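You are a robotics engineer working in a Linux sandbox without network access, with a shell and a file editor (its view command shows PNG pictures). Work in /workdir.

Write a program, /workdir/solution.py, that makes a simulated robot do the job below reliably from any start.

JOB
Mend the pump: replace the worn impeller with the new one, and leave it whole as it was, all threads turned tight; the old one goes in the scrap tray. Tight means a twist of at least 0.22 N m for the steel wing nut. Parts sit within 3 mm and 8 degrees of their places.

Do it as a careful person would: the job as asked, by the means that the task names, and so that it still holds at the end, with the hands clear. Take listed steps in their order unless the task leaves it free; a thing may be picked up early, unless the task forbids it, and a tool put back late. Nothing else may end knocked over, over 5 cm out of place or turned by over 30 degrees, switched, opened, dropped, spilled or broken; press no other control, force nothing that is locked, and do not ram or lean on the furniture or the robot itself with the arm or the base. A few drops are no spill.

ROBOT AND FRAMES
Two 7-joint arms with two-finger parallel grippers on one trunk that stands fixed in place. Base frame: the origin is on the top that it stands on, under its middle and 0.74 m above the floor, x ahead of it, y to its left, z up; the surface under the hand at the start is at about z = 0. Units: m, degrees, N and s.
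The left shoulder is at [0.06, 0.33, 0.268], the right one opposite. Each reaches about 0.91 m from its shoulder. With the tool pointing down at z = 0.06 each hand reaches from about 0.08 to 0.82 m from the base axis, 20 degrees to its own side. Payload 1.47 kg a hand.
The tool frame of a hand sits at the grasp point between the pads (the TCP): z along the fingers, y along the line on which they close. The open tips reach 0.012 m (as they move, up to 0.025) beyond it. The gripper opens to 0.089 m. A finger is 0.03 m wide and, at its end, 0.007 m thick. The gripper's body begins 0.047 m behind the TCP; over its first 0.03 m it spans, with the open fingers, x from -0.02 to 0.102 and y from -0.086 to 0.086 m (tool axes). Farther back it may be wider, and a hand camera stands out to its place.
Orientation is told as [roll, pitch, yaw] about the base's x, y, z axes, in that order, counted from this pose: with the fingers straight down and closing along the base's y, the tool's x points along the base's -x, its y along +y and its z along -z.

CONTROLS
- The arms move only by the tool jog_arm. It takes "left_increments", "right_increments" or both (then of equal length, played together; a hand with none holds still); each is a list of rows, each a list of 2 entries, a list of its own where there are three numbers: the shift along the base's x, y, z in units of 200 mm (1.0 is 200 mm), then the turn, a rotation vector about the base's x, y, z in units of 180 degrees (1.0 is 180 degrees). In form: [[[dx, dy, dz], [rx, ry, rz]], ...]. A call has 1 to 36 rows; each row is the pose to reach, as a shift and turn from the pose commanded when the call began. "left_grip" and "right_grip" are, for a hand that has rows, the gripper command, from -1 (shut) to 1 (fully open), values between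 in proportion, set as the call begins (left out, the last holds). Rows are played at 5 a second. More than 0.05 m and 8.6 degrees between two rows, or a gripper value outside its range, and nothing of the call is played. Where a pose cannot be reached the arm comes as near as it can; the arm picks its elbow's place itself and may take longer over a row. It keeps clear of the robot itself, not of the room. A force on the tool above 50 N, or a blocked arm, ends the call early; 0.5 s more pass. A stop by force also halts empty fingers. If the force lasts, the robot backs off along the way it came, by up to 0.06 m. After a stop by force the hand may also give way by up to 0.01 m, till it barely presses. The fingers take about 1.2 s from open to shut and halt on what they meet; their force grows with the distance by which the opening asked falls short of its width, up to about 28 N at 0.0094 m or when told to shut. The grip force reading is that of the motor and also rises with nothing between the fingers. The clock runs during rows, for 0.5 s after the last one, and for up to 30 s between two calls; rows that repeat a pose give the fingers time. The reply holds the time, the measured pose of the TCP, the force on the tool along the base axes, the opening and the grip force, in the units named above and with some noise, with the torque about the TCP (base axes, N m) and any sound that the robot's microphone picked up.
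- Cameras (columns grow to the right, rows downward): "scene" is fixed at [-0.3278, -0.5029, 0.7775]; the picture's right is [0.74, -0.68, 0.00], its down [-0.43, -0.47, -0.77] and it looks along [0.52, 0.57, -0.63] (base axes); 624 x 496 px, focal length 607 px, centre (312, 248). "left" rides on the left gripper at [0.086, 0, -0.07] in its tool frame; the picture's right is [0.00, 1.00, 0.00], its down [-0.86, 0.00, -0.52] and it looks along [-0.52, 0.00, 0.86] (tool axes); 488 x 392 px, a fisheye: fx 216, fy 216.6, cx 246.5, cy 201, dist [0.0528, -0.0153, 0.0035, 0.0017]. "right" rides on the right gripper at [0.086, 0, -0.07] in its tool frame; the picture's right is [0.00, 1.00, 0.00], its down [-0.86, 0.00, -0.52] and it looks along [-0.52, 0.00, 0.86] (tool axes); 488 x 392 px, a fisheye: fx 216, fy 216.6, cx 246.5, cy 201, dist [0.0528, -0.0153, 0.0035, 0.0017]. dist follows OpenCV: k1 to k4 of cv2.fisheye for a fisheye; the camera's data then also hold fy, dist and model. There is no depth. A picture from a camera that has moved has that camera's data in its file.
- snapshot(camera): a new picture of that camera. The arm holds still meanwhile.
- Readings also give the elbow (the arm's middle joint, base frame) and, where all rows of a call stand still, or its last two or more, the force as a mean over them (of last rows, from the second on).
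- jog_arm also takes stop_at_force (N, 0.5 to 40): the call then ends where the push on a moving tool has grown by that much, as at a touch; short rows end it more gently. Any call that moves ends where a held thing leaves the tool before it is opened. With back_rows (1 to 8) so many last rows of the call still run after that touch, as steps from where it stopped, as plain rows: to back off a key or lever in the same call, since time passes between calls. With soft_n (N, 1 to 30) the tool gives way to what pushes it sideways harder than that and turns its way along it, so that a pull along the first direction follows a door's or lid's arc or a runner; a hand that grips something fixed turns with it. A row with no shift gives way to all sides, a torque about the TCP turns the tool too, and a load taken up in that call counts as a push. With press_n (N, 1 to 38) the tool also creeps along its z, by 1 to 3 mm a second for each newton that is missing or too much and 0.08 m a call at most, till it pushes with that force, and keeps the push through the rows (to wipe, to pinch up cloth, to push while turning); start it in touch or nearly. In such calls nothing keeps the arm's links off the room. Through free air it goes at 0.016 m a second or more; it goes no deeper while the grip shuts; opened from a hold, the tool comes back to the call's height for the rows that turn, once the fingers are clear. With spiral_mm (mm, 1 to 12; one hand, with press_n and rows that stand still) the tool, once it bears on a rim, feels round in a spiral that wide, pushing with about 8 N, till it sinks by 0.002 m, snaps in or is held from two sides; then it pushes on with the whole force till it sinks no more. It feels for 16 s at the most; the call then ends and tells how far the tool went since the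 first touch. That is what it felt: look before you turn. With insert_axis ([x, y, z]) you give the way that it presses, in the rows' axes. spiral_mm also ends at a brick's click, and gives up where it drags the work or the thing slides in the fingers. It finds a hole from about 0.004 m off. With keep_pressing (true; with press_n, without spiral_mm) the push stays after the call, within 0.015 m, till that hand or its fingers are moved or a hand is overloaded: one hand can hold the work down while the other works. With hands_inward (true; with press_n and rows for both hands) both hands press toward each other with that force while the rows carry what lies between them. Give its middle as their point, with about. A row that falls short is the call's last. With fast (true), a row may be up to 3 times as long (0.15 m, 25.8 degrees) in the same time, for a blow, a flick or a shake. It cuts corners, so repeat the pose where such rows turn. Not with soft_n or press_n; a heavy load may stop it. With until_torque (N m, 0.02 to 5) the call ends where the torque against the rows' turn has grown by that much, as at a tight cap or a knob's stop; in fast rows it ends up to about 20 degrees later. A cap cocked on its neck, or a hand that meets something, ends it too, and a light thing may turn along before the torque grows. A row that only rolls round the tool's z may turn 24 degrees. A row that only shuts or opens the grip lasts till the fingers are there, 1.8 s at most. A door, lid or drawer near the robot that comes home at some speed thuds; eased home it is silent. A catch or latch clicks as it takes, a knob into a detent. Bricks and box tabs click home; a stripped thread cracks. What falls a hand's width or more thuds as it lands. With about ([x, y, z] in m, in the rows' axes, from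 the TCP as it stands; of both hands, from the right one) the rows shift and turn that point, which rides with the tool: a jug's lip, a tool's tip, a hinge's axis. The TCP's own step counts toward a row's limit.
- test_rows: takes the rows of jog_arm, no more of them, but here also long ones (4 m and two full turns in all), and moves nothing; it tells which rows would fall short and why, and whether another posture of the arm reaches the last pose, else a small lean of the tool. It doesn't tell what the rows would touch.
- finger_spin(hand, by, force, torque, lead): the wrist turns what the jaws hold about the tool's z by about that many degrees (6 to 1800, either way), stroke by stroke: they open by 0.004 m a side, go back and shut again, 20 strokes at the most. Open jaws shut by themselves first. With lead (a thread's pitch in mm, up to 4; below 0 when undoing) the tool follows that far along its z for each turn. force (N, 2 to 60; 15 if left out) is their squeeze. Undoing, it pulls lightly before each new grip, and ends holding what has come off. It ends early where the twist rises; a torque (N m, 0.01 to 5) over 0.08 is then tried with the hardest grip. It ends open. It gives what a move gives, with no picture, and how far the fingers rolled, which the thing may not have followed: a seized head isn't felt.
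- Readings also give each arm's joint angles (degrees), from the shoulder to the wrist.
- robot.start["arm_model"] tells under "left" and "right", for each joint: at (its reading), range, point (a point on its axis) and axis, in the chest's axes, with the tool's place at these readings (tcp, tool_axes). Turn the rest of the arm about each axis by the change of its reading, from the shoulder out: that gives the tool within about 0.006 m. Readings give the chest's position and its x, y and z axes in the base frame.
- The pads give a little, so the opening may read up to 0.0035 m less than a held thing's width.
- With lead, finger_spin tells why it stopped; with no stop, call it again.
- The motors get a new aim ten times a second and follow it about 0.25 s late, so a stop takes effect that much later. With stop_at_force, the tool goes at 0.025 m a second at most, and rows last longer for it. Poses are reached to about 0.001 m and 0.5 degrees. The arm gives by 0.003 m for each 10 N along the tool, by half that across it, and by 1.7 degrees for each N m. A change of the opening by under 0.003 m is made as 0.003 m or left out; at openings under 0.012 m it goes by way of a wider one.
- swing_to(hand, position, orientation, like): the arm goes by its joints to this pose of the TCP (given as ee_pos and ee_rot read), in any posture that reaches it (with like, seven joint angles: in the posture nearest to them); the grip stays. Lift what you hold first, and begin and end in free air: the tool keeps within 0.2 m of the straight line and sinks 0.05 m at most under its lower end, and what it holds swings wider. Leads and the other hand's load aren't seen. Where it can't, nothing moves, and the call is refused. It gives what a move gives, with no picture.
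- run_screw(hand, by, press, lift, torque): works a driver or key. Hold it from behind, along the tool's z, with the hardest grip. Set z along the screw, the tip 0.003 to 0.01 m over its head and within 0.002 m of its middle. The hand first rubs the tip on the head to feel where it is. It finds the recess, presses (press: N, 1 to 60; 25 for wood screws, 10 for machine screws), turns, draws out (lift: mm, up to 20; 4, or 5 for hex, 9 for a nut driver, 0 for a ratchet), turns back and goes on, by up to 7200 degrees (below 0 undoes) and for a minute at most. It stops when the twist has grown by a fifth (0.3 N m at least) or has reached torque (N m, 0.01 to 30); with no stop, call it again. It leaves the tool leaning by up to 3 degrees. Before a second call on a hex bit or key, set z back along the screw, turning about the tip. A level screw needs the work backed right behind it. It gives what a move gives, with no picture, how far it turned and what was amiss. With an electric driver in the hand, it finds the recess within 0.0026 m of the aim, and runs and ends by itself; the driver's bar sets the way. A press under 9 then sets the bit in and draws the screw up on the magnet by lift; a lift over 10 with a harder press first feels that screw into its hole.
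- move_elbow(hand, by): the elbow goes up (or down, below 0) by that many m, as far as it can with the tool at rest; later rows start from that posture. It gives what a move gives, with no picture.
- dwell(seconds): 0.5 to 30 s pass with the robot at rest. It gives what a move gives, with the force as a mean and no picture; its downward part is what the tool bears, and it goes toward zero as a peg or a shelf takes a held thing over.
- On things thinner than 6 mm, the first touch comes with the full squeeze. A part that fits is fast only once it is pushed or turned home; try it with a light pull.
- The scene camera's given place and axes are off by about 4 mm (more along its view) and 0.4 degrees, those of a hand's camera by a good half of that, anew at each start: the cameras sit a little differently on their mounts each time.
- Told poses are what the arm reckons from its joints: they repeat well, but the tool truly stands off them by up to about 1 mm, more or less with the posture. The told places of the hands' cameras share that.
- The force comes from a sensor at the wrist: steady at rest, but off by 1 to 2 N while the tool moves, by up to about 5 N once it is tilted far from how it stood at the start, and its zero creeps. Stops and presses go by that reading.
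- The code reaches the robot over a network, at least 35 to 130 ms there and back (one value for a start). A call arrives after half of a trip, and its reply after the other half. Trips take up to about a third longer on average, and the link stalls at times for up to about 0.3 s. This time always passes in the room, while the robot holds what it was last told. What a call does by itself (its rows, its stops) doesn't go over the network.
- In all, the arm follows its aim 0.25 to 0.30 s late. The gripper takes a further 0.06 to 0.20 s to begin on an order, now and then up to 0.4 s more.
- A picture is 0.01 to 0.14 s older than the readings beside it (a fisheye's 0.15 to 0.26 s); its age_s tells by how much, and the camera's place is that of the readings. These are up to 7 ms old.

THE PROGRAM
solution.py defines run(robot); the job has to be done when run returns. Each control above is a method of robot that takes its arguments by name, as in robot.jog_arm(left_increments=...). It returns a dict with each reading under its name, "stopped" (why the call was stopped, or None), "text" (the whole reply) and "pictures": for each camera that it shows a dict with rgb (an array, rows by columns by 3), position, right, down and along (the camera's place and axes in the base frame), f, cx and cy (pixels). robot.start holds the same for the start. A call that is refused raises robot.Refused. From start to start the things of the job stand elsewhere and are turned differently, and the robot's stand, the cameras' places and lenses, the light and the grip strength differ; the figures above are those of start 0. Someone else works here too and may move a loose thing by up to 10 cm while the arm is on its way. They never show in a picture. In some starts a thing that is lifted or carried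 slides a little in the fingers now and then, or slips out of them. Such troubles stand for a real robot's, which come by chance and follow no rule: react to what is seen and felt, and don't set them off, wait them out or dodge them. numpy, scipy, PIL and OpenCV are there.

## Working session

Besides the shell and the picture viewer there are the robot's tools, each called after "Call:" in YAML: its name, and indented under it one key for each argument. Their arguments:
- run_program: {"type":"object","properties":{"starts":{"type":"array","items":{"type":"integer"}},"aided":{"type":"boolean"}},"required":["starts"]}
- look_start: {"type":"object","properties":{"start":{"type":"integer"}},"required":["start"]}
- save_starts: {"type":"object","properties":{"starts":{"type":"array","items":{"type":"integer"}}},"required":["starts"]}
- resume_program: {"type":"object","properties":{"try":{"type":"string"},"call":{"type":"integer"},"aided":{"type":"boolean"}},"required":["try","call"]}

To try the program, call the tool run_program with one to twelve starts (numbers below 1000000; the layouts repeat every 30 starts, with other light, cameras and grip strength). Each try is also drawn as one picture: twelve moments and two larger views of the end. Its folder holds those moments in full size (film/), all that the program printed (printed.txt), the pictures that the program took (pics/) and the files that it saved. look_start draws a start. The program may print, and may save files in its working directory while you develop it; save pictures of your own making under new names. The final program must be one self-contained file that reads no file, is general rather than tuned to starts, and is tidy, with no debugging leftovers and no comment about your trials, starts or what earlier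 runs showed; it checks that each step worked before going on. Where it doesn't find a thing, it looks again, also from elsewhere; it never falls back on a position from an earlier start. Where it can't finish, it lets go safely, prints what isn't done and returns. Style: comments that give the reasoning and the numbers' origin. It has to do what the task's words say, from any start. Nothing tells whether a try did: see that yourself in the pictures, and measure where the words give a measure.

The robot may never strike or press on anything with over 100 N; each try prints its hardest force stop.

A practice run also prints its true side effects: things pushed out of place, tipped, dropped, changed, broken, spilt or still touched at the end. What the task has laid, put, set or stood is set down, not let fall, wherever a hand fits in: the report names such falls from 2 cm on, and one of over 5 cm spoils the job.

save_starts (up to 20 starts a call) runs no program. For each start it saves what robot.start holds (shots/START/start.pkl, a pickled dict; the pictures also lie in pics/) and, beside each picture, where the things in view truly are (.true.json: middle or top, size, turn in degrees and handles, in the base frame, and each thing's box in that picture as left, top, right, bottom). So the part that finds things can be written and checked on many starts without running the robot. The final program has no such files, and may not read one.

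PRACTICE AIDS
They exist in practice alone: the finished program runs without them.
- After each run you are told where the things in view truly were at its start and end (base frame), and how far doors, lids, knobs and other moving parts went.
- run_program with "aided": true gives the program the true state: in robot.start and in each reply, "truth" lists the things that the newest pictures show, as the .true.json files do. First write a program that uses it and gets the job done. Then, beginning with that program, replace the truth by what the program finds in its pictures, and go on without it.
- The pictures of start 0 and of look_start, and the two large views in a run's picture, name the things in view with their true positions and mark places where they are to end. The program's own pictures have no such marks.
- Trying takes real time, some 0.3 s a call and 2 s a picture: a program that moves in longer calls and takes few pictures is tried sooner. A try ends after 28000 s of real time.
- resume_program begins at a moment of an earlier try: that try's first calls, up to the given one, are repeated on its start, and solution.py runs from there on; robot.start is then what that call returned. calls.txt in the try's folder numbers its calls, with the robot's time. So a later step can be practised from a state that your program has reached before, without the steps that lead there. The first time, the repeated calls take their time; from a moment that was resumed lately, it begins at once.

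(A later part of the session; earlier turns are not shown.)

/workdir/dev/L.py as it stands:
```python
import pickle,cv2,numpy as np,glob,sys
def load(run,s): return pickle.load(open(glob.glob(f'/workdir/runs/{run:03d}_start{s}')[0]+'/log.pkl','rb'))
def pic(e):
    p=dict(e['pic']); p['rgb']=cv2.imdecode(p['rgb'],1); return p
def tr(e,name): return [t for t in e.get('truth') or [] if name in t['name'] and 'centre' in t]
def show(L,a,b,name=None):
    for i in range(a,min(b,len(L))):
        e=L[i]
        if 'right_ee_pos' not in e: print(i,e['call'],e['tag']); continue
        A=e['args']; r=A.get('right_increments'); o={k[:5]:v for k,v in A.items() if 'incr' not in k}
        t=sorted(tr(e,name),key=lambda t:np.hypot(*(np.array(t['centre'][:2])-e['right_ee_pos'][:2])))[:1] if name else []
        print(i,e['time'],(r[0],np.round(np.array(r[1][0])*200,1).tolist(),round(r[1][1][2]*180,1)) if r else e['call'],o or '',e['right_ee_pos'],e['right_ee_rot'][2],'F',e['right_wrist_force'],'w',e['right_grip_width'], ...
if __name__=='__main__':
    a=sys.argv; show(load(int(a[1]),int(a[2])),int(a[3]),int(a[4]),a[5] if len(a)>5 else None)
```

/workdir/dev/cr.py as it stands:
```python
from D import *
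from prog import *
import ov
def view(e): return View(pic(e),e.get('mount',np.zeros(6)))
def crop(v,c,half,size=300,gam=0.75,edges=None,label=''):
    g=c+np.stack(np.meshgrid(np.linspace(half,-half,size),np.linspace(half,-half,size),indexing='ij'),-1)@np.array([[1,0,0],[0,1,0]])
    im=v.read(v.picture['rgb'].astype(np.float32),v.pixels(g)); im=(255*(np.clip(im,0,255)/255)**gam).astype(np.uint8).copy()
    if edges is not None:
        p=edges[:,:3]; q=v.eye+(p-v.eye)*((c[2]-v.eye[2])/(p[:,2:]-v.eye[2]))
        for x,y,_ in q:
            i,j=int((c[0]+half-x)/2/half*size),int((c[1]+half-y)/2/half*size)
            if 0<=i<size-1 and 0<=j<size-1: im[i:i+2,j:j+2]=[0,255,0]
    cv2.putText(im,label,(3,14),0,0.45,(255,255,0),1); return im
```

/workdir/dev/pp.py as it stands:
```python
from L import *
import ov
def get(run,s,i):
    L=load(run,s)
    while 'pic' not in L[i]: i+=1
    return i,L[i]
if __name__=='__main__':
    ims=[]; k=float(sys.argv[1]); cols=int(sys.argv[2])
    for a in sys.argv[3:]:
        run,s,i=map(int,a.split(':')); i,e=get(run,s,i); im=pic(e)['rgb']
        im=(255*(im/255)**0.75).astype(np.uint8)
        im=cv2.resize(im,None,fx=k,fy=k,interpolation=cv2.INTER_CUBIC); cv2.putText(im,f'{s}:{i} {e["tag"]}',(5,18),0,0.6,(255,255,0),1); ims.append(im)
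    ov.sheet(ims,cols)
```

Call:
run_program:
  starts: [37,39,41,42,43,44,46,49,50,52,56,58]
  aided: true

```text
start 37: the program ran to its end; ended at 1395 s after 889 calls; force stops 0; side effects: none; picture: runs/037_start37/film.png
truly, at the start (base frame, m): pump gasket middle [0.175, 0.05, 0.101], turned -90.0 degrees; new impeller middle [0.14, -0.128, 0.013], turned -86.0 degrees; pump housing middle [0.184, 0.042, 0.129], turned -90.0 degrees; pump strainer middle [0.175, 0.05, 0.164], turned -90.0 degrees; steel wing nut middle [0.237, 0.05, 0.177], turned -90.0 degrees; steel wing nut middle [0.144, 0.104, 0.177], turned -90.0 degrees; steel wing nut middle [0.144, -0.004, 0.177], turned -90.0 degrees; scrap tray top [0.344, -0.168, 0.004], turned 127.0 degrees; pump leaflet middle [0.43, 0.17, 0.133], turned -83.0 degrees; pump motor middle [0.175, 0.05, 0.088], turned -90.0 degrees
truly, at the end (base frame, m): pump gasket middle [0.175, 0.051, 0.101], turned -91.0 degrees; new impeller middle [0.175, 0.051, 0.125], turned -90.0 degrees; pump housing middle [0.184, 0.043, 0.129], turned -91.0 degrees; pump strainer middle [0.175, 0.051, 0.164], turned -90.0 degrees; steel wing nut middle [0.237, 0.05, 0.177], turned -54.0 degrees; steel wing nut middle [0.144, 0.104, 0.177], turned -42.0 degrees; steel wing nut middle [0.144, -0.003, 0.177], turned -50.0 degrees; worn impeller middle [0.348, -0.174, 0.017], turned -90.0 degrees; scrap tray top [0.344, -0.168, 0.004], turned 127.0 degrees; scrap tray middle [0.344, -0.168, 0.014], turned -53.0 degrees; slide box middle [0.28, -0.46, 0.01], turned -94.0 degrees
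truly, parts that move: green mailer left inner wall turns from 90 (shut) to 0 (open) degrees: -0 at the start, -0 to -0 on the way, -0 at the end; green mailer left lid wing turns from 90 (shut) to 0 (open) degrees: 0 at the start, 0 to 0 on the way, 0 at the end; green mailer tuck flap turns from 90 (shut) to 0 (open) degrees: -0 at the start, -0 to -0 on the way, -0 at the end; green mailer left back ear turns from 90 (shut) to 0 (open) degrees: 0 at the start, 0 to 0 on the way, 0 at the end; green mailer lid turns from 90 (shut) to 0 (open) degrees: -0 at the start, -0 to -0 on the way, -0 at the end; green mailer left wall top turns from 90 (shut) to 0 (open) degrees: -0 at the start, -0 to -0 on the way, -0 at the end; green mailer left outer wall turns from 90 (shut) to 0 (open) degrees: -0 at the start, -0 to -0 on the way, -0 at the end
889/1395s The pump is mended.

start 39: the program ran to its end; ended at 1362 s after 882 calls; force stops 0; side effects: none; picture: runs/037_start39/film.png
truly, at the start (base frame, m): pump gasket middle [0.175, 0.0, 0.101], turned -90.0 degrees; new impeller middle [0.035, -0.194, 0.013], turned 74.0 degrees; pump housing middle [0.184, -0.008, 0.129], turned -90.0 degrees; pump strainer middle [0.175, 0.0, 0.164], turned -90.0 degrees; steel wing nut middle [0.237, 0.0, 0.177], turned -90.0 degrees; steel wing nut middle [0.144, 0.054, 0.177], turned -90.0 degrees; steel wing nut middle [0.144, -0.054, 0.177], turned -90.0 degrees; scrap tray top [0.251, -0.216, 0.004], turned 178.0 degrees; pump leaflet middle [0.431, 0.14, 0.133], turned -73.0 degrees
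truly, at the end (base frame, m): pump gasket middle [0.176, 0.001, 0.101], turned -89.0 degrees; new impeller middle [0.176, 0.001, 0.125], turned 92.0 degrees; pump housing middle [0.185, -0.007, 0.129], turned -89.0 degrees; pump strainer middle [0.175, 0.002, 0.164], turned -90.0 degrees; steel wing nut middle [0.238, 0.001, 0.177], turned -63.0 degrees; steel wing nut middle [0.145, 0.054, 0.177], turned -51.0 degrees; steel wing nut middle [0.145, -0.053, 0.177], turned -36.0 degrees; worn impeller middle [0.253, -0.217, 0.017], turned -89.0 degrees; scrap tray top [0.251, -0.216, 0.004], turned 178.0 degrees; scrap tray middle [0.251, -0.216, 0.014], turned -2.0 degrees; slide box middle [0.28, -0.51, 0.01], turned -94.0 degrees
truly, parts that move: green mailer left lid wing turns from 90 (shut) to 0 (open) degrees: 0 at the start, 0 to 0 on the way, 0 at the end; green mailer left inner wall turns from 90 (shut) to 0 (open) degrees: -0 at the start, -0 to -0 on the way, -0 at the end; green mailer left back ear turns from 90 (shut) to 0 (open) degrees: 0 at the start, 0 to 0 on the way, 0 at the end; green mailer left wall top turns from 90 (shut) to 0 (open) degrees: -0 at the start, -0 to -0 on the way, -0 at the end; green mailer left outer wall turns from 90 (shut) to 0 (open) degrees: -0 at the start, -0 to -0 on the way, -0 at the end; green mailer tuck flap turns from 90 (shut) to 0 (open) degrees: -0 at the start, -0 to -0 on the way, -0 at the end
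882/1362s The pump is mended.

start 41: the program ran to its end; ended at 724 s after 489 calls; force stops 2, the hardest at 70 N; side effects: none; picture: runs/037_start41/film.png
truly, at the start (base frame, m): pump gasket middle [0.175, 0.05, 0.101], turned -90.0 degrees; new impeller middle [0.102, -0.185, 0.013], turned -35.0 degrees; pump housing middle [0.184, 0.042, 0.129], turned -90.0 degrees; pump strainer middle [0.175, 0.05, 0.164], turned -90.0 degrees; steel wing nut middle [0.237, 0.05, 0.177], turned -90.0 degrees; steel wing nut middle [0.144, 0.104, 0.177], turned -90.0 degrees; steel wing nut middle [0.144, -0.004, 0.177], turned -90.0 degrees; scrap tray top [0.274, -0.18, 0.004], turned 56.0 degrees; pump leaflet middle [0.514, -0.003, 0.133], turned -95.0 degrees; scrap tray middle [0.274, -0.18, 0.014], turned -124.0 degrees; pump motor middle [0.175, 0.05, 0.088], turned -90.0 degrees
truly, at the end (base frame, m): pump gasket middle [0.175, 0.05, 0.102], turned -90.0 degrees; new impeller middle [0.102, -0.185, 0.013], turned -35.0 degrees; pump housing middle [0.184, 0.042, 0.129], turned -90.0 degrees; pump strainer middle [0.175, 0.05, 0.164], turned -90.0 degrees; steel wing nut middle [0.21, 0.27, 0.01], turned -124.0 degrees; steel wing nut middle [0.296, -0.194, 0.011], turned -149.0 degrees; steel wing nut middle [0.144, -0.003, 0.177], turned -90.0 degrees; scrap tray top [0.274, -0.18, 0.004], turned 56.0 degrees; slide box middle [0.28, -0.46, 0.01], turned -94.0 degrees; scrap tray middle [0.274, -0.18, 0.014], turned -124.0 degrees; pump leaflet middle [0.514, -0.002, 0.133], turned -95.0 degrees
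truly, parts that move: green mailer left inner wall turns from 90 (shut) to 0 (open) degrees: -0 at the start, -0 to -0 on the way, -0 at the end; green mailer left wall top turns from 90 (shut) to 0 (open) degrees: -0 at the start, -0 to -0 on the way, -0 at the end; green mailer left outer wall turns from 90 (shut) to 0 (open) degrees: -0 at the start, -0 to -0 on the way, -0 at the end; green mailer left lid wing turns from 90 (shut) to 0 (open) degrees: 0 at the start, 0 to 0 on the way, 0 at the end; green mailer left back ear turns from 90 (shut) to 0 (open) degrees: 0 at the start, 0 to 0 on the way, 0 at the end; green mailer tuck flap turns from 90 (shut) to 0 (open) degrees: -0 at the start, -0 to -0 on the way, -0 at the end; green mailer lid turns from 90 (shut) to 0 (open) degrees: -0 at the start, -0 to -0 on the way, -0 at the end
182/314s Trouble: the second wing nut slipped out of the fingers
214/358s Trouble: the hand did not get to [ 0.579 -0.255  0.096]
393/584s Trouble: the second wing nut is not to be found
424/632s Trouble: the hand did not get to [ 0.578 -0.256  0.096]
456/678s Trouble: the hand did not get to [ 0.579 -0.253  0.31 ]
487/722s Trouble: the hand did not get to [ 0.58  -0.254  0.31 ]
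489/724s Not done: take off the second wing nut; take off the third wing nut; take off the strainer; take off

start 42: the program ran to its end; ended at 1411 s after 888 calls; force stops 0; side effects: none; picture: runs/037_start42/film.png
truly, at the start (base frame, m): pump gasket middle [0.175, 0.05, 0.101], turned -90.0 degrees; new impeller middle [0.062, -0.186, 0.013], turned -139.0 degrees; pump housing middle [0.184, 0.042, 0.129], turned -90.0 degrees; pump strainer middle [0.175, 0.05, 0.164], turned -90.0 degrees; steel wing nut middle [0.237, 0.05, 0.177], turned -90.0 degrees; steel wing nut middle [0.144, 0.104, 0.177], turned -90.0 degrees; steel wing nut middle [0.144, -0.004, 0.177], turned -90.0 degrees; scrap tray top [0.216, -0.182, 0.004], turned 100.0 degrees; pump leaflet middle [0.476, -0.014, 0.133], turned -89.0 degrees; pump motor middle [0.175, 0.05, 0.088], turned -90.0 degrees; scrap tray middle [0.216, -0.182, 0.014], turned -80.0 degrees
truly, at the end (base frame, m): pump gasket middle [0.176, 0.051, 0.101], turned -91.0 degrees; new impeller middle [0.175, 0.051, 0.125], turned -147.0 degrees; pump housing middle [0.185, 0.043, 0.129], turned -90.0 degrees; pump strainer middle [0.176, 0.051, 0.164], turned -90.0 degrees; steel wing nut middle [0.237, 0.05, 0.177], turned -89.0 degrees; steel wing nut middle [0.145, 0.105, 0.177], turned -54.0 degrees; steel wing nut middle [0.144, -0.003, 0.177], turned -15.0 degrees; worn impeller middle [0.214, -0.185, 0.017], turned -90.0 degrees; scrap tray top [0.216, -0.182, 0.004], turned 100.0 degrees; slide box middle [0.28, -0.46, 0.01], turned -94.0 degrees; pump leaflet middle [0.476, -0.014, 0.133], turned -89.0 degrees; scrap tray middle [0.216, -0.182, 0.014], turned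 -80.0 degrees
truly, parts that move: green mailer left lid wing turns from 90 (shut) to 0 (open) degrees: 0 at the start, 0 to 0 on the way, 0 at the end; green mailer tuck flap turns from 90 (shut) to 0 (open) degrees: -0 at the start, -0 to -0 on the way, -0 at the end; green mailer left back ear turns from 90 (shut) to 0 (open) degrees: 0 at the start, 0 to 0 on the way, 0 at the end; green mailer lid turns from 90 (shut) to 0 (open) degrees: -0 at the start, -0 to -0 on the way, -0 at the end; green mailer left inner wall turns from 90 (shut) to 0 (open) degrees: -0 at the start, -0 to -0 on the way, -0 at the end; green mailer left wall top turns from 90 (shut) to 0 (open) degrees: -0 at the start, -0 to -0 on the way, -0 at the end; green mailer left outer wall turns from 90 (shut) to 0 (open) degrees: -0 at the start, -0 to -0 on the way, -0 at the end
888/1411s The pump is mended.

start 43: the program ran to its end; ended at 1563 s after 1063 calls; force stops 0; side effects: none; picture: runs/037_start43/film.png
truly, at the start (base frame, m): pump gasket middle [0.175, 0.05, 0.101], turned -90.0 degrees; new impeller middle [0.01, -0.22, 0.013], turned 24.0 degrees; pump housing middle [0.184, 0.042, 0.129], turned -90.0 degrees; pump strainer middle [0.175, 0.05, 0.164], turned -90.0 degrees; steel wing nut middle [0.237, 0.05, 0.177], turned -90.0 degrees; steel wing nut middle [0.144, 0.104, 0.177], turned -90.0 degrees; steel wing nut middle [0.144, -0.004, 0.177], turned -90.0 degrees; scrap tray top [0.179, -0.189, 0.004], turned 89.0 degrees; pump leaflet middle [0.401, 0.137, 0.133], turned -82.0 degrees; pump motor middle [0.175, 0.05, 0.088], turned -90.0 degrees
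truly, at the end (base frame, m): pump gasket middle [0.177, 0.052, 0.101], turned -91.0 degrees; new impeller middle [0.176, 0.052, 0.125], turned 31.0 degrees; pump housing middle [0.186, 0.044, 0.129], turned -91.0 degrees; pump strainer middle [0.177, 0.053, 0.164], turned -91.0 degrees; steel wing nut middle [0.239, 0.052, 0.176], turned 109.0 degrees; steel wing nut middle [0.146, 0.106, 0.176], turned 128.0 degrees; steel wing nut middle [0.145, -0.001, 0.176], turned 36.0 degrees; worn impeller middle [0.177, -0.191, 0.017], turned -90.0 degrees; scrap tray top [0.179, -0.189, 0.004], turned 89.0 degrees; slide box middle [0.28, -0.46, 0.01], turned -94.0 degrees; scrap tray middle [0.179, -0.189, 0.014], turned -91.0 degrees
truly, parts that move: green mailer left lid wing turns from 90 (shut) to 0 (open) degrees: 0 at the start, 0 to 0 on the way, 0 at the end; green mailer left inner wall turns from 90 (shut) to 0 (open) degrees: -0 at the start, -0 to -0 on the way, -0 at the end; green mailer left back ear turns from 90 (shut) to 0 (open) degrees: 0 at the start, 0 to 0 on the way, 0 at the end; green mailer left wall top turns from 90 (shut) to 0 (open) degrees: -0 at the start, -0 to -0 on the way, -0 at the end; green mailer left outer wall turns from 90 (shut) to 0 (open) degrees: -0 at the start, -0 to -0 on the way, -0 at the end; green mailer tuck flap turns from 90 (shut) to 0 (open) degrees: -0 at the start, -0 to -0 on the way, -0 at the end; green mailer lid turns from 90 (shut) to 0 (open) degrees: -0 at the start, -0 to -0 on the way, -0 at the end; green mailer back wall turns from 90 (shut) to 0 (open) degrees: -0 at the start, -0 to -0 on the way, -0 at the end
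440/636s Trouble: the hand did not get to the new impeller
475/654s Trouble: the hand did not get to the new impeller
521/681s Trouble: the new impeller slipped out of the fingers
1063/1563s The pump is mended.

start 44: the program ran to its end; ended at 1468 s after 913 calls; force stops 0; side effects: none; picture: runs/037_start44/film.png
truly, at the start (base frame, m): pump gasket middle [0.175, 0.1, 0.101], turned -90.0 degrees; new impeller middle [0.05, -0.149, 0.013], turned -1.0 degrees; pump housing middle [0.184, 0.092, 0.129], turned -90.0 degrees; pump strainer middle [0.175, 0.1, 0.164], turned -90.0 degrees; steel wing nut middle [0.237, 0.1, 0.177], turned -90.0 degrees; steel wing nut middle [0.144, 0.154, 0.177], turned -90.0 degrees; steel wing nut middle [0.144, 0.046, 0.177], turned -90.0 degrees; scrap tray top [0.183, -0.075, 0.004], turned 72.0 degrees; pump leaflet middle [0.47, 0.088, 0.133], turned -76.0 degrees; pump motor middle [0.175, 0.1, 0.088], turned -90.0 degrees
truly, at the end (base frame, m): pump gasket middle [0.177, 0.102, 0.101], turned -91.0 degrees; new impeller middle [0.177, 0.101, 0.125], turned -31.0 degrees; pump housing middle [0.186, 0.093, 0.129], turned -91.0 degrees; pump strainer middle [0.177, 0.102, 0.164], turned -91.0 degrees; steel wing nut middle [0.239, 0.1, 0.176], turned -159.0 degrees; steel wing nut middle [0.147, 0.155, 0.176], turned -128.0 degrees; steel wing nut middle [0.144, 0.048, 0.176], turned -134.0 degrees; worn impeller middle [0.182, -0.076, 0.017], turned -89.0 degrees; scrap tray top [0.183, -0.075, 0.004], turned 72.0 degrees; slide box middle [0.28, -0.41, 0.01], turned -94.0 degrees; mailer leaflet middle [0.534, -0.66, 0.133], turned -90.0 degrees; green mailer left lid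 wing middle [0.274, -0.564, 0.002], turned to 0.0 degrees (shut 90.0, open 0.0)
truly, parts that move: green mailer left lid wing turns from 90 (shut) to 0 (open) degrees: 0 at the start, 0 to 0 on the way, 0 at the end; green mailer left back ear turns from 90 (shut) to 0 (open) degrees: 0 at the start, 0 to 0 on the way, 0 at the end; green mailer left inner wall turns from 90 (shut) to 0 (open) degrees: -0 at the start, -0 to -0 on the way, -0 at the end; green mailer tuck flap turns from 90 (shut) to 0 (open) degrees: -0 at the start, -0 to -0 on the way, -0 at the end; green mailer left wall top turns from 90 (shut) to 0 (open) degrees: -0 at the start, -0 to -0 on the way, -0 at the end; green mailer lid turns from 90 (shut) to 0 (open) degrees: -0 at the start, -0 to -0 on the way, -0 at the end; green mailer left outer wall turns from 90 (shut) to 0 (open) degrees: -0 at the start, -0 to -0 on the way, -0 at the end
524/823s Trouble: the strainer does not go on
913/1468s The pump is mended.

start 46: the program ran to its end; ended at 1788 s after 1094 calls; force stops 0; side effects: none; picture: runs/037_start46/film.png
truly, at the start (base frame, m): pump gasket middle [0.175, 0.05, 0.101], turned -90.0 degrees; new impeller middle [0.126, -0.125, 0.013], turned -13.0 degrees; pump housing middle [0.184, 0.042, 0.129], turned -90.0 degrees; pump strainer middle [0.175, 0.05, 0.164], turned -90.0 degrees; steel wing nut middle [0.237, 0.05, 0.177], turned -90.0 degrees; steel wing nut middle [0.144, 0.104, 0.177], turned -90.0 degrees; steel wing nut middle [0.144, -0.004, 0.177], turned -90.0 degrees; scrap tray top [0.266, -0.215, 0.004], turned 107.0 degrees; pump leaflet middle [0.473, 0.064, 0.133], turned -91.0 degrees; pump motor middle [0.175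, 0.05, 0.088], turned -90.0 degrees
truly, at the end (base frame, m): pump gasket middle [0.176, 0.05, 0.101], turned -104.0 degrees; new impeller middle [0.176, 0.05, 0.125], turned -30.0 degrees; pump housing middle [0.185, 0.041, 0.129], turned -90.0 degrees; pump strainer middle [0.176, 0.05, 0.164], turned -90.0 degrees; steel wing nut middle [0.238, 0.05, 0.177], turned -63.0 degrees; steel wing nut middle [0.144, 0.103, 0.177], turned -38.0 degrees; steel wing nut middle [0.145, -0.004, 0.177], turned -45.0 degrees; worn impeller middle [0.268, -0.223, 0.017], turned -83.0 degrees; scrap tray top [0.266, -0.215, 0.004], turned 107.0 degrees; slide box middle [0.28, -0.46, 0.01], turned -94.0 degrees; scrap tray middle [0.266, -0.215, 0.014], turned -73.0 degrees
truly, parts that move: green mailer left lid wing turns from 90 (shut) to 0 (open) degrees: 0 at the start, 0 to 0 on the way, 0 at the end; green mailer left inner wall turns from 90 (shut) to 0 (open) degrees: -0 at the start, -0 to -0 on the way, -0 at the end; green mailer left back ear turns from 90 (shut) to 0 (open) degrees: 0 at the start, 0 to 0 on the way, 0 at the end; green mailer left wall top turns from 90 (shut) to 0 (open) degrees: -0 at the start, -0 to -0 on the way, -0 at the end; green mailer left outer wall turns from 90 (shut) to 0 (open) degrees: -0 at the start, -0 to -0 on the way, -0 at the end; green mailer tuck flap turns from 90 (shut) to 0 (open) degrees: -0 at the start, -0 to -0 on the way, -0 at the end; green mailer lid turns from 90 (shut) to 0 (open) degrees: -0 at the start, -0 to -0 on the way, -0 at the end
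1094/1788s The pump is mended.

start 49: the program ran to its end; ended at 1424 s after 985 calls; force stops 0; side effects: none; picture: runs/037_start49/film.png
truly, at the start (base frame, m): pump gasket middle [0.175, 0.05, 0.101], turned -90.0 degrees; new impeller middle [0.053, -0.215, 0.013], turned 27.0 degrees; pump housing middle [0.184, 0.042, 0.129], turned -90.0 degrees; pump strainer middle [0.175, 0.05, 0.164], turned -90.0 degrees; steel wing nut middle [0.237, 0.05, 0.177], turned -90.0 degrees; steel wing nut middle [0.144, 0.104, 0.177], turned -90.0 degrees; steel wing nut middle [0.144, -0.004, 0.177], turned -90.0 degrees; scrap tray top [0.251, -0.164, 0.004], turned -63.0 degrees; pump leaflet middle [0.502, 0.128, 0.133], turned -83.0 degrees; scrap tray middle [0.251, -0.164, 0.014], turned 117.0 degrees; pump motor middle [0.175, 0.05, 0.088], turned -90.0 degrees
truly, at the end (base frame, m): pump gasket middle [0.176, 0.051, 0.101], turned -90.0 degrees; new impeller middle [0.175, 0.051, 0.125], turned 31.0 degrees; pump housing middle [0.185, 0.043, 0.129], turned -90.0 degrees; pump strainer middle [0.175, 0.052, 0.164], turned -90.0 degrees; steel wing nut middle [0.237, 0.051, 0.177], turned -67.0 degrees; steel wing nut middle [0.144, 0.105, 0.177], turned -51.0 degrees; steel wing nut middle [0.144, -0.003, 0.177], turned -37.0 degrees; worn impeller middle [0.251, -0.165, 0.017], turned -90.0 degrees; scrap tray top [0.251, -0.164, 0.004], turned -63.0 degrees; slide box middle [0.28, -0.46, 0.01], turned -94.0 degrees; scrap tray middle [0.251, -0.164, 0.014], turned 117.0 degrees
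truly, parts that move: green mailer left lid wing turns from 90 (shut) to 0 (open) degrees: 0 at the start, 0 to 0 on the way, 0 at the end; green mailer left back ear turns from 90 (shut) to 0 (open) degrees: 0 at the start, 0 to 0 on the way, 0 at the end; green mailer left inner wall turns from 90 (shut) to 0 (open) degrees: -0 at the start, -0 to -0 on the way, -0 at the end; green mailer left wall top turns from 90 (shut) to 0 (open) degrees: -0 at the start, -0 to -0 on the way, -0 at the end; green mailer tuck flap turns from 90 (shut) to 0 (open) degrees: -0 at the start, -0 to -0 on the way, -0 at the end; green mailer left outer wall turns from 90 (shut) to 0 (open) degrees: -0 at the start, -0 to -0 on the way, -0 at the end; green mailer lid turns from 90 (shut) to 0 (open) degrees: -0 at the start, -0 to -0 on the way, -0 at the end
467/640s Trouble: the fingers shut to 0.0 m, not on the new impeller
985/1424s The pump is mended.

start 50: the program ran to its end; ended at 1500 s after 949 calls; force stops 0; side effects: none; picture: runs/037_start50/film.png
truly, at the start (base frame, m): pump gasket middle [0.175, 0.05, 0.101], turned -90.0 degrees; new impeller middle [0.025, -0.197, 0.013], turned 113.0 degrees; pump housing middle [0.184, 0.042, 0.129], turned -90.0 degrees; pump strainer middle [0.175, 0.05, 0.164], turned -90.0 degrees; steel wing nut middle [0.237, 0.05, 0.177], turned -90.0 degrees; steel wing nut middle [0.144, 0.104, 0.177], turned -90.0 degrees; steel wing nut middle [0.144, -0.004, 0.177], turned -90.0 degrees; scrap tray top [0.167, -0.139, 0.004], turned 70.0 degrees; pump leaflet middle [0.413, 0.203, 0.133], turned -101.0 degrees
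truly, at the end (base frame, m): pump gasket middle [0.176, 0.05, 0.101], turned -90.0 degrees; new impeller middle [0.176, 0.05, 0.125], turned 90.0 degrees; pump housing middle [0.186, 0.042, 0.129], turned -90.0 degrees; pump strainer middle [0.177, 0.051, 0.164], turned -89.0 degrees; steel wing nut middle [0.238, 0.051, 0.177], turned -77.0 degrees; steel wing nut middle [0.144, 0.104, 0.177], turned -36.0 degrees; steel wing nut middle [0.146, -0.004, 0.177], turned -116.0 degrees; worn impeller middle [0.166, -0.14, 0.017], turned -89.0 degrees; scrap tray top [0.167, -0.139, 0.004], turned 70.0 degrees; slide box middle [0.28, -0.46, 0.01], turned -94.0 degrees; pump leaflet middle [0.413, 0.203, 0.133], turned -101.0 degrees
truly, parts that move: green mailer left lid wing turns from 90 (shut) to 0 (open) degrees: 0 at the start, 0 to 0 on the way, 0 at the end; green mailer left inner wall turns from 90 (shut) to 0 (open) degrees: -0 at the start, -0 to -0 on the way, -0 at the end; green mailer left back ear turns from 90 (shut) to 0 (open) degrees: 0 at the start, 0 to 0 on the way, 0 at the end; green mailer left wall top turns from 90 (shut) to 0 (open) degrees: -0 at the start, -0 to -0 on the way, -0 at the end; green mailer left outer wall turns from 90 (shut) to 0 (open) degrees: -0 at the start, -0 to -0 on the way, -0 at the end
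949/1500s The pump is mended.

start 52: the program ran to its end; ended at 1515 s after 927 calls; force stops 0; side effects: none; picture: runs/037_start52/film.png
truly, at the start (base frame, m): pump gasket middle [0.175, 0.0, 0.101], turned -90.0 degrees; new impeller middle [0.045, -0.156, 0.013], turned -76.0 degrees; pump housing middle [0.184, -0.008, 0.129], turned -90.0 degrees; pump strainer middle [0.175, 0.0, 0.164], turned -90.0 degrees; steel wing nut middle [0.237, 0.0, 0.177], turned -90.0 degrees; steel wing nut middle [0.144, 0.054, 0.177], turned -90.0 degrees; steel wing nut middle [0.144, -0.054, 0.177], turned -90.0 degrees; scrap tray top [0.277, -0.252, 0.004], turned 86.0 degrees; pump leaflet middle [0.427, 0.071, 0.133], turned -74.0 degrees; slide box middle [0.28, -0.51, 0.01], turned -94.0 degrees; mailer leaflet middle [0.534, -0.76, 0.133], turned -90.0 degrees; pump motor middle [0.175, 0.0, 0.088], turned -90.0 degrees
truly, at the end (base frame, m): pump gasket middle [0.174, 0.001, 0.101], turned -91.0 degrees; new impeller middle [0.175, 0.0, 0.125], turned -86.0 degrees; pump housing middle [0.183, -0.008, 0.129], turned -91.0 degrees; pump strainer middle [0.175, 0.0, 0.164], turned -91.0 degrees; steel wing nut middle [0.237, -0.001, 0.177], turned -56.0 degrees; steel wing nut middle [0.145, 0.055, 0.177], turned -35.0 degrees; steel wing nut middle [0.143, -0.053, 0.177], turned -30.0 degrees; worn impeller middle [0.277, -0.253, 0.017], turned -90.0 degrees; scrap tray top [0.277, -0.252, 0.004], turned 86.0 degrees; scrap tray middle [0.277, -0.252, 0.014], turned -94.0 degrees; slide box middle [0.28, -0.51, 0.01], turned -94.0 degrees
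truly, parts that move: green mailer left inner wall turns from 90 (shut) to 0 (open) degrees: -0 at the start, -0 to -0 on the way, -0 at the end; green mailer left lid wing turns from 90 (shut) to 0 (open) degrees: 0 at the start, 0 to 0 on the way, 0 at the end; green mailer left back ear turns from 90 (shut) to 0 (open) degrees: 0 at the start, 0 to 0 on the way, 0 at the end; green mailer left wall top turns from 90 (shut) to 0 (open) degrees: -0 at the start, -0 to -0 on the way, -0 at the end; green mailer left outer wall turns from 90 (shut) to 0 (open) degrees: -0 at the start, -0 to -0 on the way, -0 at the end; green mailer lid turns from 90 (shut) to 0 (open) degrees: -0 at the start, -0 to -0 on the way, -0 at the end; green mailer tuck flap turns from 90 (shut) to 0 (open) degrees: -0 at the start, -0 to -0 on the way, -0 at the end
329/551s Trouble: the housing slipped out of the fingers
927/1515s The pump is mended.

start 56: the program ran to its end; ended at 1414 s after 898 calls; force stops 0; side effects: none; picture: runs/037_start56/film.png
truly, at the start (base frame, m): pump gasket middle [0.175, 0.05, 0.101], turned -90.0 degrees; new impeller middle [0.028, -0.19, 0.013], turned -13.0 degrees; pump housing middle [0.184, 0.042, 0.129], turned -90.0 degrees; pump strainer middle [0.175, 0.05, 0.164], turned -90.0 degrees; steel wing nut middle [0.237, 0.05, 0.177], turned -90.0 degrees; steel wing nut middle [0.144, 0.104, 0.177], turned -90.0 degrees; steel wing nut middle [0.144, -0.004, 0.177], turned -90.0 degrees; scrap tray top [0.218, -0.175, 0.004], turned -4.0 degrees; pump leaflet middle [0.479, 0.019, 0.133], turned -99.0 degrees; pump motor middle [0.175, 0.05, 0.088], turned -90.0 degrees
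truly, at the end (base frame, m): pump gasket middle [0.177, 0.051, 0.101], turned -91.0 degrees; new impeller middle [0.177, 0.051, 0.125], turned -35.0 degrees; pump housing middle [0.186, 0.042, 0.129], turned -91.0 degrees; pump strainer middle [0.176, 0.051, 0.164], turned -92.0 degrees; steel wing nut middle [0.239, 0.05, 0.177], turned -70.0 degrees; steel wing nut middle [0.147, 0.106, 0.177], turned -32.0 degrees; steel wing nut middle [0.144, -0.002, 0.177], turned -58.0 degrees; worn impeller middle [0.217, -0.176, 0.017], turned -94.0 degrees; scrap tray top [0.218, -0.175, 0.004], turned -4.0 degrees; slide box middle [0.28, -0.46, 0.01], turned -94.0 degrees; scrap tray middle [0.218, -0.175, 0.014], turned 176.0 degrees; pump leaflet middle [0.479, 0.019, 0.133], turned -99.0 degrees
truly, parts that move: green mailer left lid wing turns from 90 (shut) to 0 (open) degrees: 0 at the start, 0 to 0 on the way, 0 at the end; green mailer tuck flap turns from 90 (shut) to 0 (open) degrees: -0 at the start, -0 to -0 on the way, -0 at the end; green mailer left back ear turns from 90 (shut) to 0 (open) degrees: 0 at the start, 0 to 0 on the way, 0 at the end; green mailer lid turns from 90 (shut) to 0 (open) degrees: -0 at the start, -0 to -0 on the way, -0 at the end; green mailer left inner wall turns from 90 (shut) to 0 (open) degrees: -0 at the start, -0 to -0 on the way, -0 at the end; green mailer left wall top turns from 90 (shut) to 0 (open) degrees: -0 at the start, -0 to -0 on the way, -0 at the end; green mailer left outer wall turns from 90 (shut) to 0 (open) degrees: -0 at the start, -0 to -0 on the way, -0 at the end
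898/1414s The pump is mended.

start 58: the program ran to its end; ended at 1518 s after 902 calls; force stops 0; side effects: none; picture: runs/037_start58/film.png
truly, at the start (base frame, m): pump gasket middle [0.175, 0.05, 0.101], turned -90.0 degrees; new impeller middle [0.024, -0.136, 0.013], turned -161.0 degrees; pump housing middle [0.184, 0.042, 0.129], turned -90.0 degrees; pump strainer middle [0.175, 0.05, 0.164], turned -90.0 degrees; steel wing nut middle [0.237, 0.05, 0.177], turned -90.0 degrees; steel wing nut middle [0.144, 0.104, 0.177], turned -90.0 degrees; steel wing nut middle [0.144, -0.004, 0.177], turned -90.0 degrees; scrap tray top [0.301, -0.199, 0.004], turned 123.0 degrees; pump leaflet middle [0.386, 0.22, 0.133], turned -90.0 degrees
truly, at the end (base frame, m): pump gasket middle [0.175, 0.05, 0.101], turned -90.0 degrees; new impeller middle [0.175, 0.05, 0.125], turned -151.0 degrees; pump housing middle [0.183, 0.042, 0.129], turned -90.0 degrees; pump strainer middle [0.175, 0.05, 0.164], turned -90.0 degrees; steel wing nut middle [0.237, 0.049, 0.177], turned -74.0 degrees; steel wing nut middle [0.144, 0.104, 0.177], turned -31.0 degrees; steel wing nut middle [0.144, -0.004, 0.177], turned -59.0 degrees; worn impeller middle [0.302, -0.201, 0.017], turned -90.0 degrees; scrap tray top [0.301, -0.199, 0.004], turned 123.0 degrees; scrap tray middle [0.301, -0.199, 0.014], turned -57.0 degrees; slide box middle [0.28, -0.46, 0.01], turned -94.0 degrees; pump leaflet middle [0.386, 0.22, 0.133], turned -90.0 degrees
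truly, parts that move: green mailer left inner wall turns from 90 (shut) to 0 (open) degrees: -0 at the start, -0 to -0 on the way, -0 at the end; green mailer left lid wing turns from 90 (shut) to 0 (open) degrees: 0 at the start, 0 to 0 on the way, 0 at the end; green mailer tuck flap turns from 90 (shut) to 0 (open) degrees: -0 at the start, -0 to -0 on the way, -0 at the end; green mailer left back ear turns from 90 (shut) to 0 (open) degrees: 0 at the start, 0 to 0 on the way, 0 at the end; green mailer lid turns from 90 (shut) to 0 (open) degrees: -0 at the start, -0 to -0 on the way, -0 at the end; green mailer left wall top turns from 90 (shut) to 0 (open) degrees: -0 at the start, -0 to -0 on the way, -0 at the end; green mailer left outer wall turns from 90 (shut) to 0 (open) degrees: -0 at the start, -0 to -0 on the way, -0 at the end; green mailer back wall turns from 90 (shut) to 0 (open) degrees: -0 at the start, -0 to -0 on the way, -0 at the end
902/1518s The pump is mended.
```

```bash
cd /workdir/dev; python - <<'E'
from L import *
L=load(37,41)
print([ (t['centre'],t['yaw'],t['tilt']) for t in tr(L[190],'wing nut')])
for i in list(range(180,216))+list(range(393,489)):
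    e=L[i]
    if e['call']=='dwell' and (i<216 or i>440) or e.get('stopped'): print(i,e['right_ee_pos'],e['right_ee_rot'],(e['stopped'] or '')[:150], e['right_elbow'] if e['stopped'] else '')
    if e.get('fits') and (i<216 or i>440): print('    ',[(f[0][-8:],np.round(f[1],3).tolist(),round(f[2],2),f[3]) for f in e['fits']])
for i,e in enumerate(L):
    if e.get('stopped') and 'changed by as much' not in e['stopped'] and 216<=i<393: print(i,e['stopped'][:100])
E
python pp.py 1 3 37:41:197 37:41:202 37:41:210
```

```text
[([0.21, 0.27, 0.01], -124.0, 0), ([0.296, -0.194, 0.011], -149.0, 90), ([0.144, -0.003, 0.177], -90.0, 0)]
181 [0.3466, -0.1256, 0.3135] [0.1, -0.1, -83.5] stopped in row 11 (right hand): the held thing left the tool; the commanded pose is now the measured one [-0.018, -0.348, 0.5551]
187 [0.1752, 0.0516, 0.2595] [0.1, 0.0, -106.9]  
     [('strainer', [0.175, 0.051, 0.139, 0.0], 1.23, True)]
194 [0.3469, -0.1264, 0.0967] [-0.1, 0.1, 3.8]  
     [('wing nut', [0.338, -0.138, 0.0, -51.935], 0.29, False)]
199 [0.3468, -0.1252, 0.3254] [0.1, -0.1, -144.6]  
204 [0.1681, 0.0976, 0.2642] [0.2, -28.1, -76.7]  
     [('wing nut', [0.178, 0.051, 0.167, -41.208], 0.55, False)]
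209 [0.3463, -0.1253, 0.3257] [-0.2, 0.3, -74.4]  
213 [0.5782, -0.2553, 0.2179] [0.1, 0.0, -114.9] stopped in row 3 (right hand): the force on the tool changed by as much as was asked; the commanded pose now lies on the row's line, as far along as t [0.1661, -0.32, 0.5462]
423 [0.5783, -0.2556, 0.2098] [0.1, -0.1, 49.1] stopped in row 4 (right hand): the force on the tool changed by as much as was asked; the commanded pose now lies on the row's line, as far along as t [0.1669, -0.3179, 0.546]
442 [0.3475, -0.1258, 0.3256] [-0.1, -0.2, -144.4]  
447 [0.1658, 0.0986, 0.2638] [-0.1, -27.7, -74.3]  
     [('wing nut', [0.18, 0.051, 0.167, -53.982], 0.59, False)]
452 [0.3459, -0.126, 0.3257] [0.2, -0.1, -74.7]  
455 [0.557, -0.2362, 0.3048] [1.6, 2.5, -146.1] stopped in row 11 (right hand): the force on the tool passed its limit at 67 N (the readings are from after the stop); the commanded pose is now the m [0.125, -0.3162, 0.5581]
461 [0.1758, 0.0506, 0.2599] [-0.3, 0.1, -106.9]  
     [('strainer', [0.175, 0.051, 0.139, 0.0], 1.25, True)]
468 [0.3473, -0.1261, 0.0968] [0.2, -0.1, 4.0]  
     [('wing nut', [0.338, -0.113, 0.0, -82.582], 0.17, False)]
473 [0.3469, -0.1248, 0.325] [0.1, -0.1, -144.6]  
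478 [0.1674, 0.0982, 0.2642] [-0.1, -28.0, -77.0]  
     [('wing nut', [0.178, 0.051, 0.167, -38.443], 0.61, False)]
483 [0.3452, -0.1252, 0.3252] [0.3, 0.0, -74.3]  
486 [0.5566, -0.2369, 0.3047] [1.9, 2.0, -144.8] stopped in row 11 (right hand): the force on the tool passed its limit at 70 N (the readings are from after the stop); the commanded pose is now the m [0.126, -0.3161, 0.558]
```

```bash
cd /workdir/dev; python pp.py 1 3 37:41:200 37:41:210 37:41:453; python - <<'E'
from L import *
L=load(37,41)
print([ (t['name'],t['centre'],t['size'],t['yaw']) for e in (L[3],L[7],L[199]) for t in tr(e,'leaflet')])
E
cat pm.py | head -40
```

```text
[('pump leaflet', [0.514, -0.003, 0.133], [0.42, 0.193, 0.265], -95.0), ('pump leaflet', [0.514, -0.003, 0.133], [0.42, 0.193, 0.265], -95.0), ('pump leaflet', [0.514, -0.003, 0.133], [0.42, 0.193, 0.265], -95.0)]
from cr import *
exec(open('wrap.py').read().split('def run(')[0])
def planmap(S,label=''):
    b=S['table'][0].astype(float); t=S['table'][1].astype(float)
    im=np.zeros(b.shape+(3,),np.uint8); im[:]=(150,110,70); im[b<=0]=(90,90,90); im[t<=0]=(0,0,160)
    r=length(GRID-SHOULDER[:2]); im[(abs(r-0.62)<0.003)|(abs(r-0.24)<0.003)]=(255,255,255)
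    im=cv2.resize(im[::-1,::-1],None,fx=3,fy=3,interpolation=cv2.INTER_NEAREST)
    def px(xy): return (int((GRID[-1,-1,1]-xy[1])/CELL*3),int((GRID[-1,-1,0]-xy[0])/CELL*3))
    R={'strainer':0.073,'wear ring':0.029,'housing':0.088,'impeller cap':0.009}
    for n,p in S['parts'].items():
        if p['spot'] is not None: cv2.circle(im,px(p['spot']),int(R.get(n,0.018)/CELL*3),(0,255,0),1)
    cv2.putText(im,label,(3,14),0,0.5,(255,255,0),1)
    return im
if __name__=='__main__':
    ims=[]
    for s in (17,29):
        S=pickle.load(open(f'/workdir/runs/020_start{s}/states.pkl','rb')); ims.append(planmap(S[max(S)],str(s)))
    L=load(23,17); e=[e for e in L if 'pic' in e]
    print([(x.get('fits')) for x in e][:3])
    im=cv2.imread('/workdir/runs/023_start17/film.png'); print(im.shape)
    ov.sheet(ims,2)
```

View /workdir/pics/a.png

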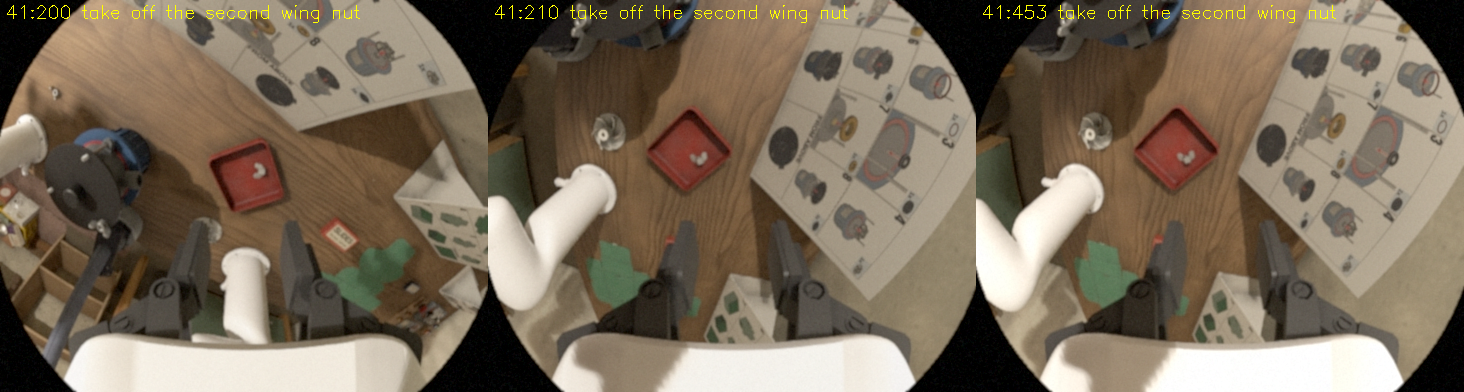

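```bash
cd /workdir/dev; python - <<'E'
from L import *
L=load(37,43)
for i in range(400,530):
    e=L[i]
    if e['call'] in('jog_arm','move_elbow') and e['right_ee_pos'][0]<0.13: print(i,e['right_ee_pos'],e['right_ee_rot'][1:],e['right_joint angles'],(e['text'] or [''])[0][-95:])
E
python L.py 37 44 512 525 strainer | cut -c1-215
```

```text
434 [0.0122, -0.1505, 0.2299] [-20.0, -91.1] [133.3, -46.3, -26.2, 149.4, -9.6, 92.3, 29.8] 
435 [0.0101, -0.186, 0.1283] [-20.3, -90.9] [130.3, -48.7, -29.9, 167.7, -13.9, 76.7, 29.7] 
438 [0.0112, -0.2021, 0.0857] [-20.3, -90.9] [128.0, -46.3, -31.3, 174.6, -16.2, 68.1, 28.7] 
439 [0.0117, -0.2167, 0.0406] [-20.2, -90.8] [127.5, -38.7, -34.9, 180.2, -19.6, 55.3, 27.9]  much as was asked; the commanded pose now lies on the row's line, as far along as the tool got
440 [0.0125, -0.1487, 0.2309] [-19.6, -90.9] [132.6, -46.3, -25.8, 149.3, -9.4, 92.0, 29.1] 
441 [0.0126, -0.1486, 0.2305] [-19.7, -91.0] [132.5, -46.1, -25.8, 149.3, -9.4, 92.0, 29.0] 
469 [0.0551, -0.1651, 0.2297] [-19.9, -129.3] [114.4, -57.0, -27.6, 154.5, -7.5, 92.5, 51.0] 
470 [0.0309, -0.1935, 0.1286] [-20.3, -129.2] [110.9, -59.9, -30.5, 173.1, -11.5, 77.9, 50.9] 
473 [0.0213, -0.2057, 0.0851] [-19.9, -129.2] [109.0, -57.3, -31.2, 180.2, -13.3, 69.1, 50.1] 
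474 [0.0118, -0.2185, 0.041] [-20.0, -129.3] [132.3, -84.8, -83.6, 181.0, -63.9, 87.6, 81.2]  much as was asked; the commanded pose now lies on the row's line, as far along as the tool got
475 [0.0557, -0.1657, 0.2303] [-19.9, -129.2] [152.6, -85.0, -46.7, 151.7, -27.9, 106.5, 86.5] 
476 [0.0555, -0.1655, 0.2304] [-20.0, -129.2] [152.6, -84.9, -46.8, 151.6, -27.9, 106.4, 86.5] 
508 [0.0104, -0.1182, 0.2295] [-27.8, -89.4] [108.6, -26.1, -8.4, 140.3, 1.3, 92.9, 11.0] 
509 [0.0105, -0.1713, 0.1281] [-28.4, -89.3] [108.8, -28.9, -8.2, 160.2, 1.8, 76.2, 11.0] 
512 [0.0097, -0.1176, 0.2304] [-27.8, -89.2] [108.7, -26.0, -8.6, 140.2, 1.6, 92.9, 10.8] 
513 [0.0097, -0.1177, 0.2299] [-28.0, -89.2] [108.7, -25.9, -8.7, 140.2, 1.6, 92.9, 10.8] 
514 [0.0103, -0.1943, 0.0842] [-28.4, -89.4] [108.7, -27.1, -7.1, 167.6, 2.6, 67.2, 10.9] 
515 [0.0102, -0.2183, 0.0402] [-28.2, -89.4] [109.4, -22.3, -6.3, 174.2, 4.5, 55.7, 10.0] 
516 [0.0112, -0.219, 0.0401] [-28.2, -89.4] [109.2, -22.6, -6.4, 174.4, 4.4, 55.7, 9.9] 
517 [0.0103, -0.2183, 0.0401] [-27.9, -89.2] [109.2, -22.9, -6.5, 174.6, 4.6, 55.5, 9.6] 
518 [0.0103, -0.2183, 0.0401] [-27.9, -89.2] [109.2, -23.0, -6.5, 174.6, 4.6, 55.5, 9.6] 
519 [0.0107, -0.2187, 0.0401] [-28.2, -89.4] [109.2, -22.5, -6.3, 174.4, 4.5, 55.7, 9.9] 
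520 [0.0098, -0.151, 0.1679] [-27.2, -89.4] [107.4, -29.8, -6.9, 153.6, 1.8, 82.7, 11.0] in row 4 (right hand): the held thing left the tool; the commanded pose is now the measured one
521 [0.01, -0.1507, 0.1678] [-27.3, -89.4] [107.4, -29.6, -6.9, 153.5, 1.8, 82.8, 10.9] 
522 [0.0098, -0.1181, 0.2302] [-27.8, -89.4] [106.3, -26.0, -6.4, 140.2, 2.1, 93.0, 10.2] 
523 [0.0096, -0.1182, 0.2301] [-27.9, -89.4] [106.3, -25.9, -6.4, 140.2, 2.0, 93.0, 10.3] 
512 787.5 (2, [0.1, 0.1, -77.6], -0.0)  [0.2196, 0.26, 0.102] -105.9 F [0.6, 0.5, -1.4] w 0.0504  ([0.22, 0.26], 0.0, -90.0, 0)
513 790.1 (10, [0.4, 0.3, -45.0], 0.0) {'stop_': 5} [0.2204, 0.2602, 0.0564] -105.9 F [0.7, 0.1, -1.1] w 0.0504  ([0.22, 0.26], 0.0, -90.0, 0)
514 791.7 (1, [0.0, 0.0, 0.0], 0.0) {'right': -1} [0.2205, 0.2601, 0.0571] -105.9 F [0.7, -0.1, -1.0] w 0.0297  ([0.221, 0.259], 0.0, -90.0, 0)
515 794.0 (8, [0.0, 0.0, 284.9], -0.0)  [0.2202, 0.26, 0.342] -105.9 F [0.8, 0.2, -1.7] w 0.0297  ([0.221, 0.259], 0.284, -90.0, 0)
516 795.7 (5, [-44.5, -159.0, -0.0], 1.0)  [0.1761, 0.101, 0.3415] -104.9 F [0.6, 0.4, -1.7] w 0.0297  ([0.176, 0.1], 0.284, -89.0, 0)
517 797.1 (4, [-0.4, -0.0, -125.5], -0.0)  [0.1757, 0.1014, 0.2166] -104.9 F [0.4, 0.1, -1.3] w 0.0297  ([0.176, 0.101], 0.155, -93.0, 0)
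518 797.9 (1, [-0.0, -0.3, -0.4], -0.0)  [0.1757, 0.1013, 0.216] -104.8 F [0.6, 0.5, -1.7] w 0.0297  ([0.176, 0.101], 0.153, -93.0, 0)
519 799.0 (8, [-0.0, -0.0, -24.0], 0.0) {'stop_': 4} [0.1756, 0.1009, 0.2133] -104.9 F [0.3, -0.1, -0.3] w 0.0297 [' the force on the tool chang'] ([0.176, 0.101], 0.151, -93.0, 0)
520 803.8 (2, [0.0, 0.0, 0.0], 0.0) {'press': 8, 'spira': 3, 'inser': [0, 0, -1]} [0.1748, 0.1015, 0.201] -102.7 F [0.4, -0.3, -0.2] w 0.0297 ['the right tool went since th', ' it sank and bears again, or'] ([0.175,
521 804.9 (4, [-0.0, -0.0, -9.0], 0.0) {'stop_': 4} [0.1749, 0.1017, 0.201] -102.7 F [0.2, 0.0, -0.3] w 0.0297 [' the force on the tool chang'] ([0.175, 0.101], 0.139, -90.0, 0)
522 822.0 (2, [0.0, 0.0, 0.0], 0.0) {'press': 8, 'spira': 3, 'inser': [0, 0, -1]} [0.1772, 0.1007, 0.2004] -103.9 F [-3.3, 3.0, 5.6] w 0.0297 ['the right tool went since th'] ([0.177, 0.1], 0.139, -92.0, 0)
523 823.0 (3, [-0.0, -0.0, -8.4], 0.0) {'stop_': 4} [0.177, 0.1005, 0.2004] -103.8 F [0.2, 0.2, 1.1] w 0.0297 [' the force on the tool chang'] ([0.177, 0.1], 0.139, -91.0, 0)
524 824.4 (4, [0.0, 0.0, 15.6], 0.0) {'stop_': 20} [0.1767, 0.1006, 0.2163] -103.9 F [0.2, 0.1, -1.9] w 0.0297  ([0.177, 0.1], 0.155, -92.0, 0)
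```

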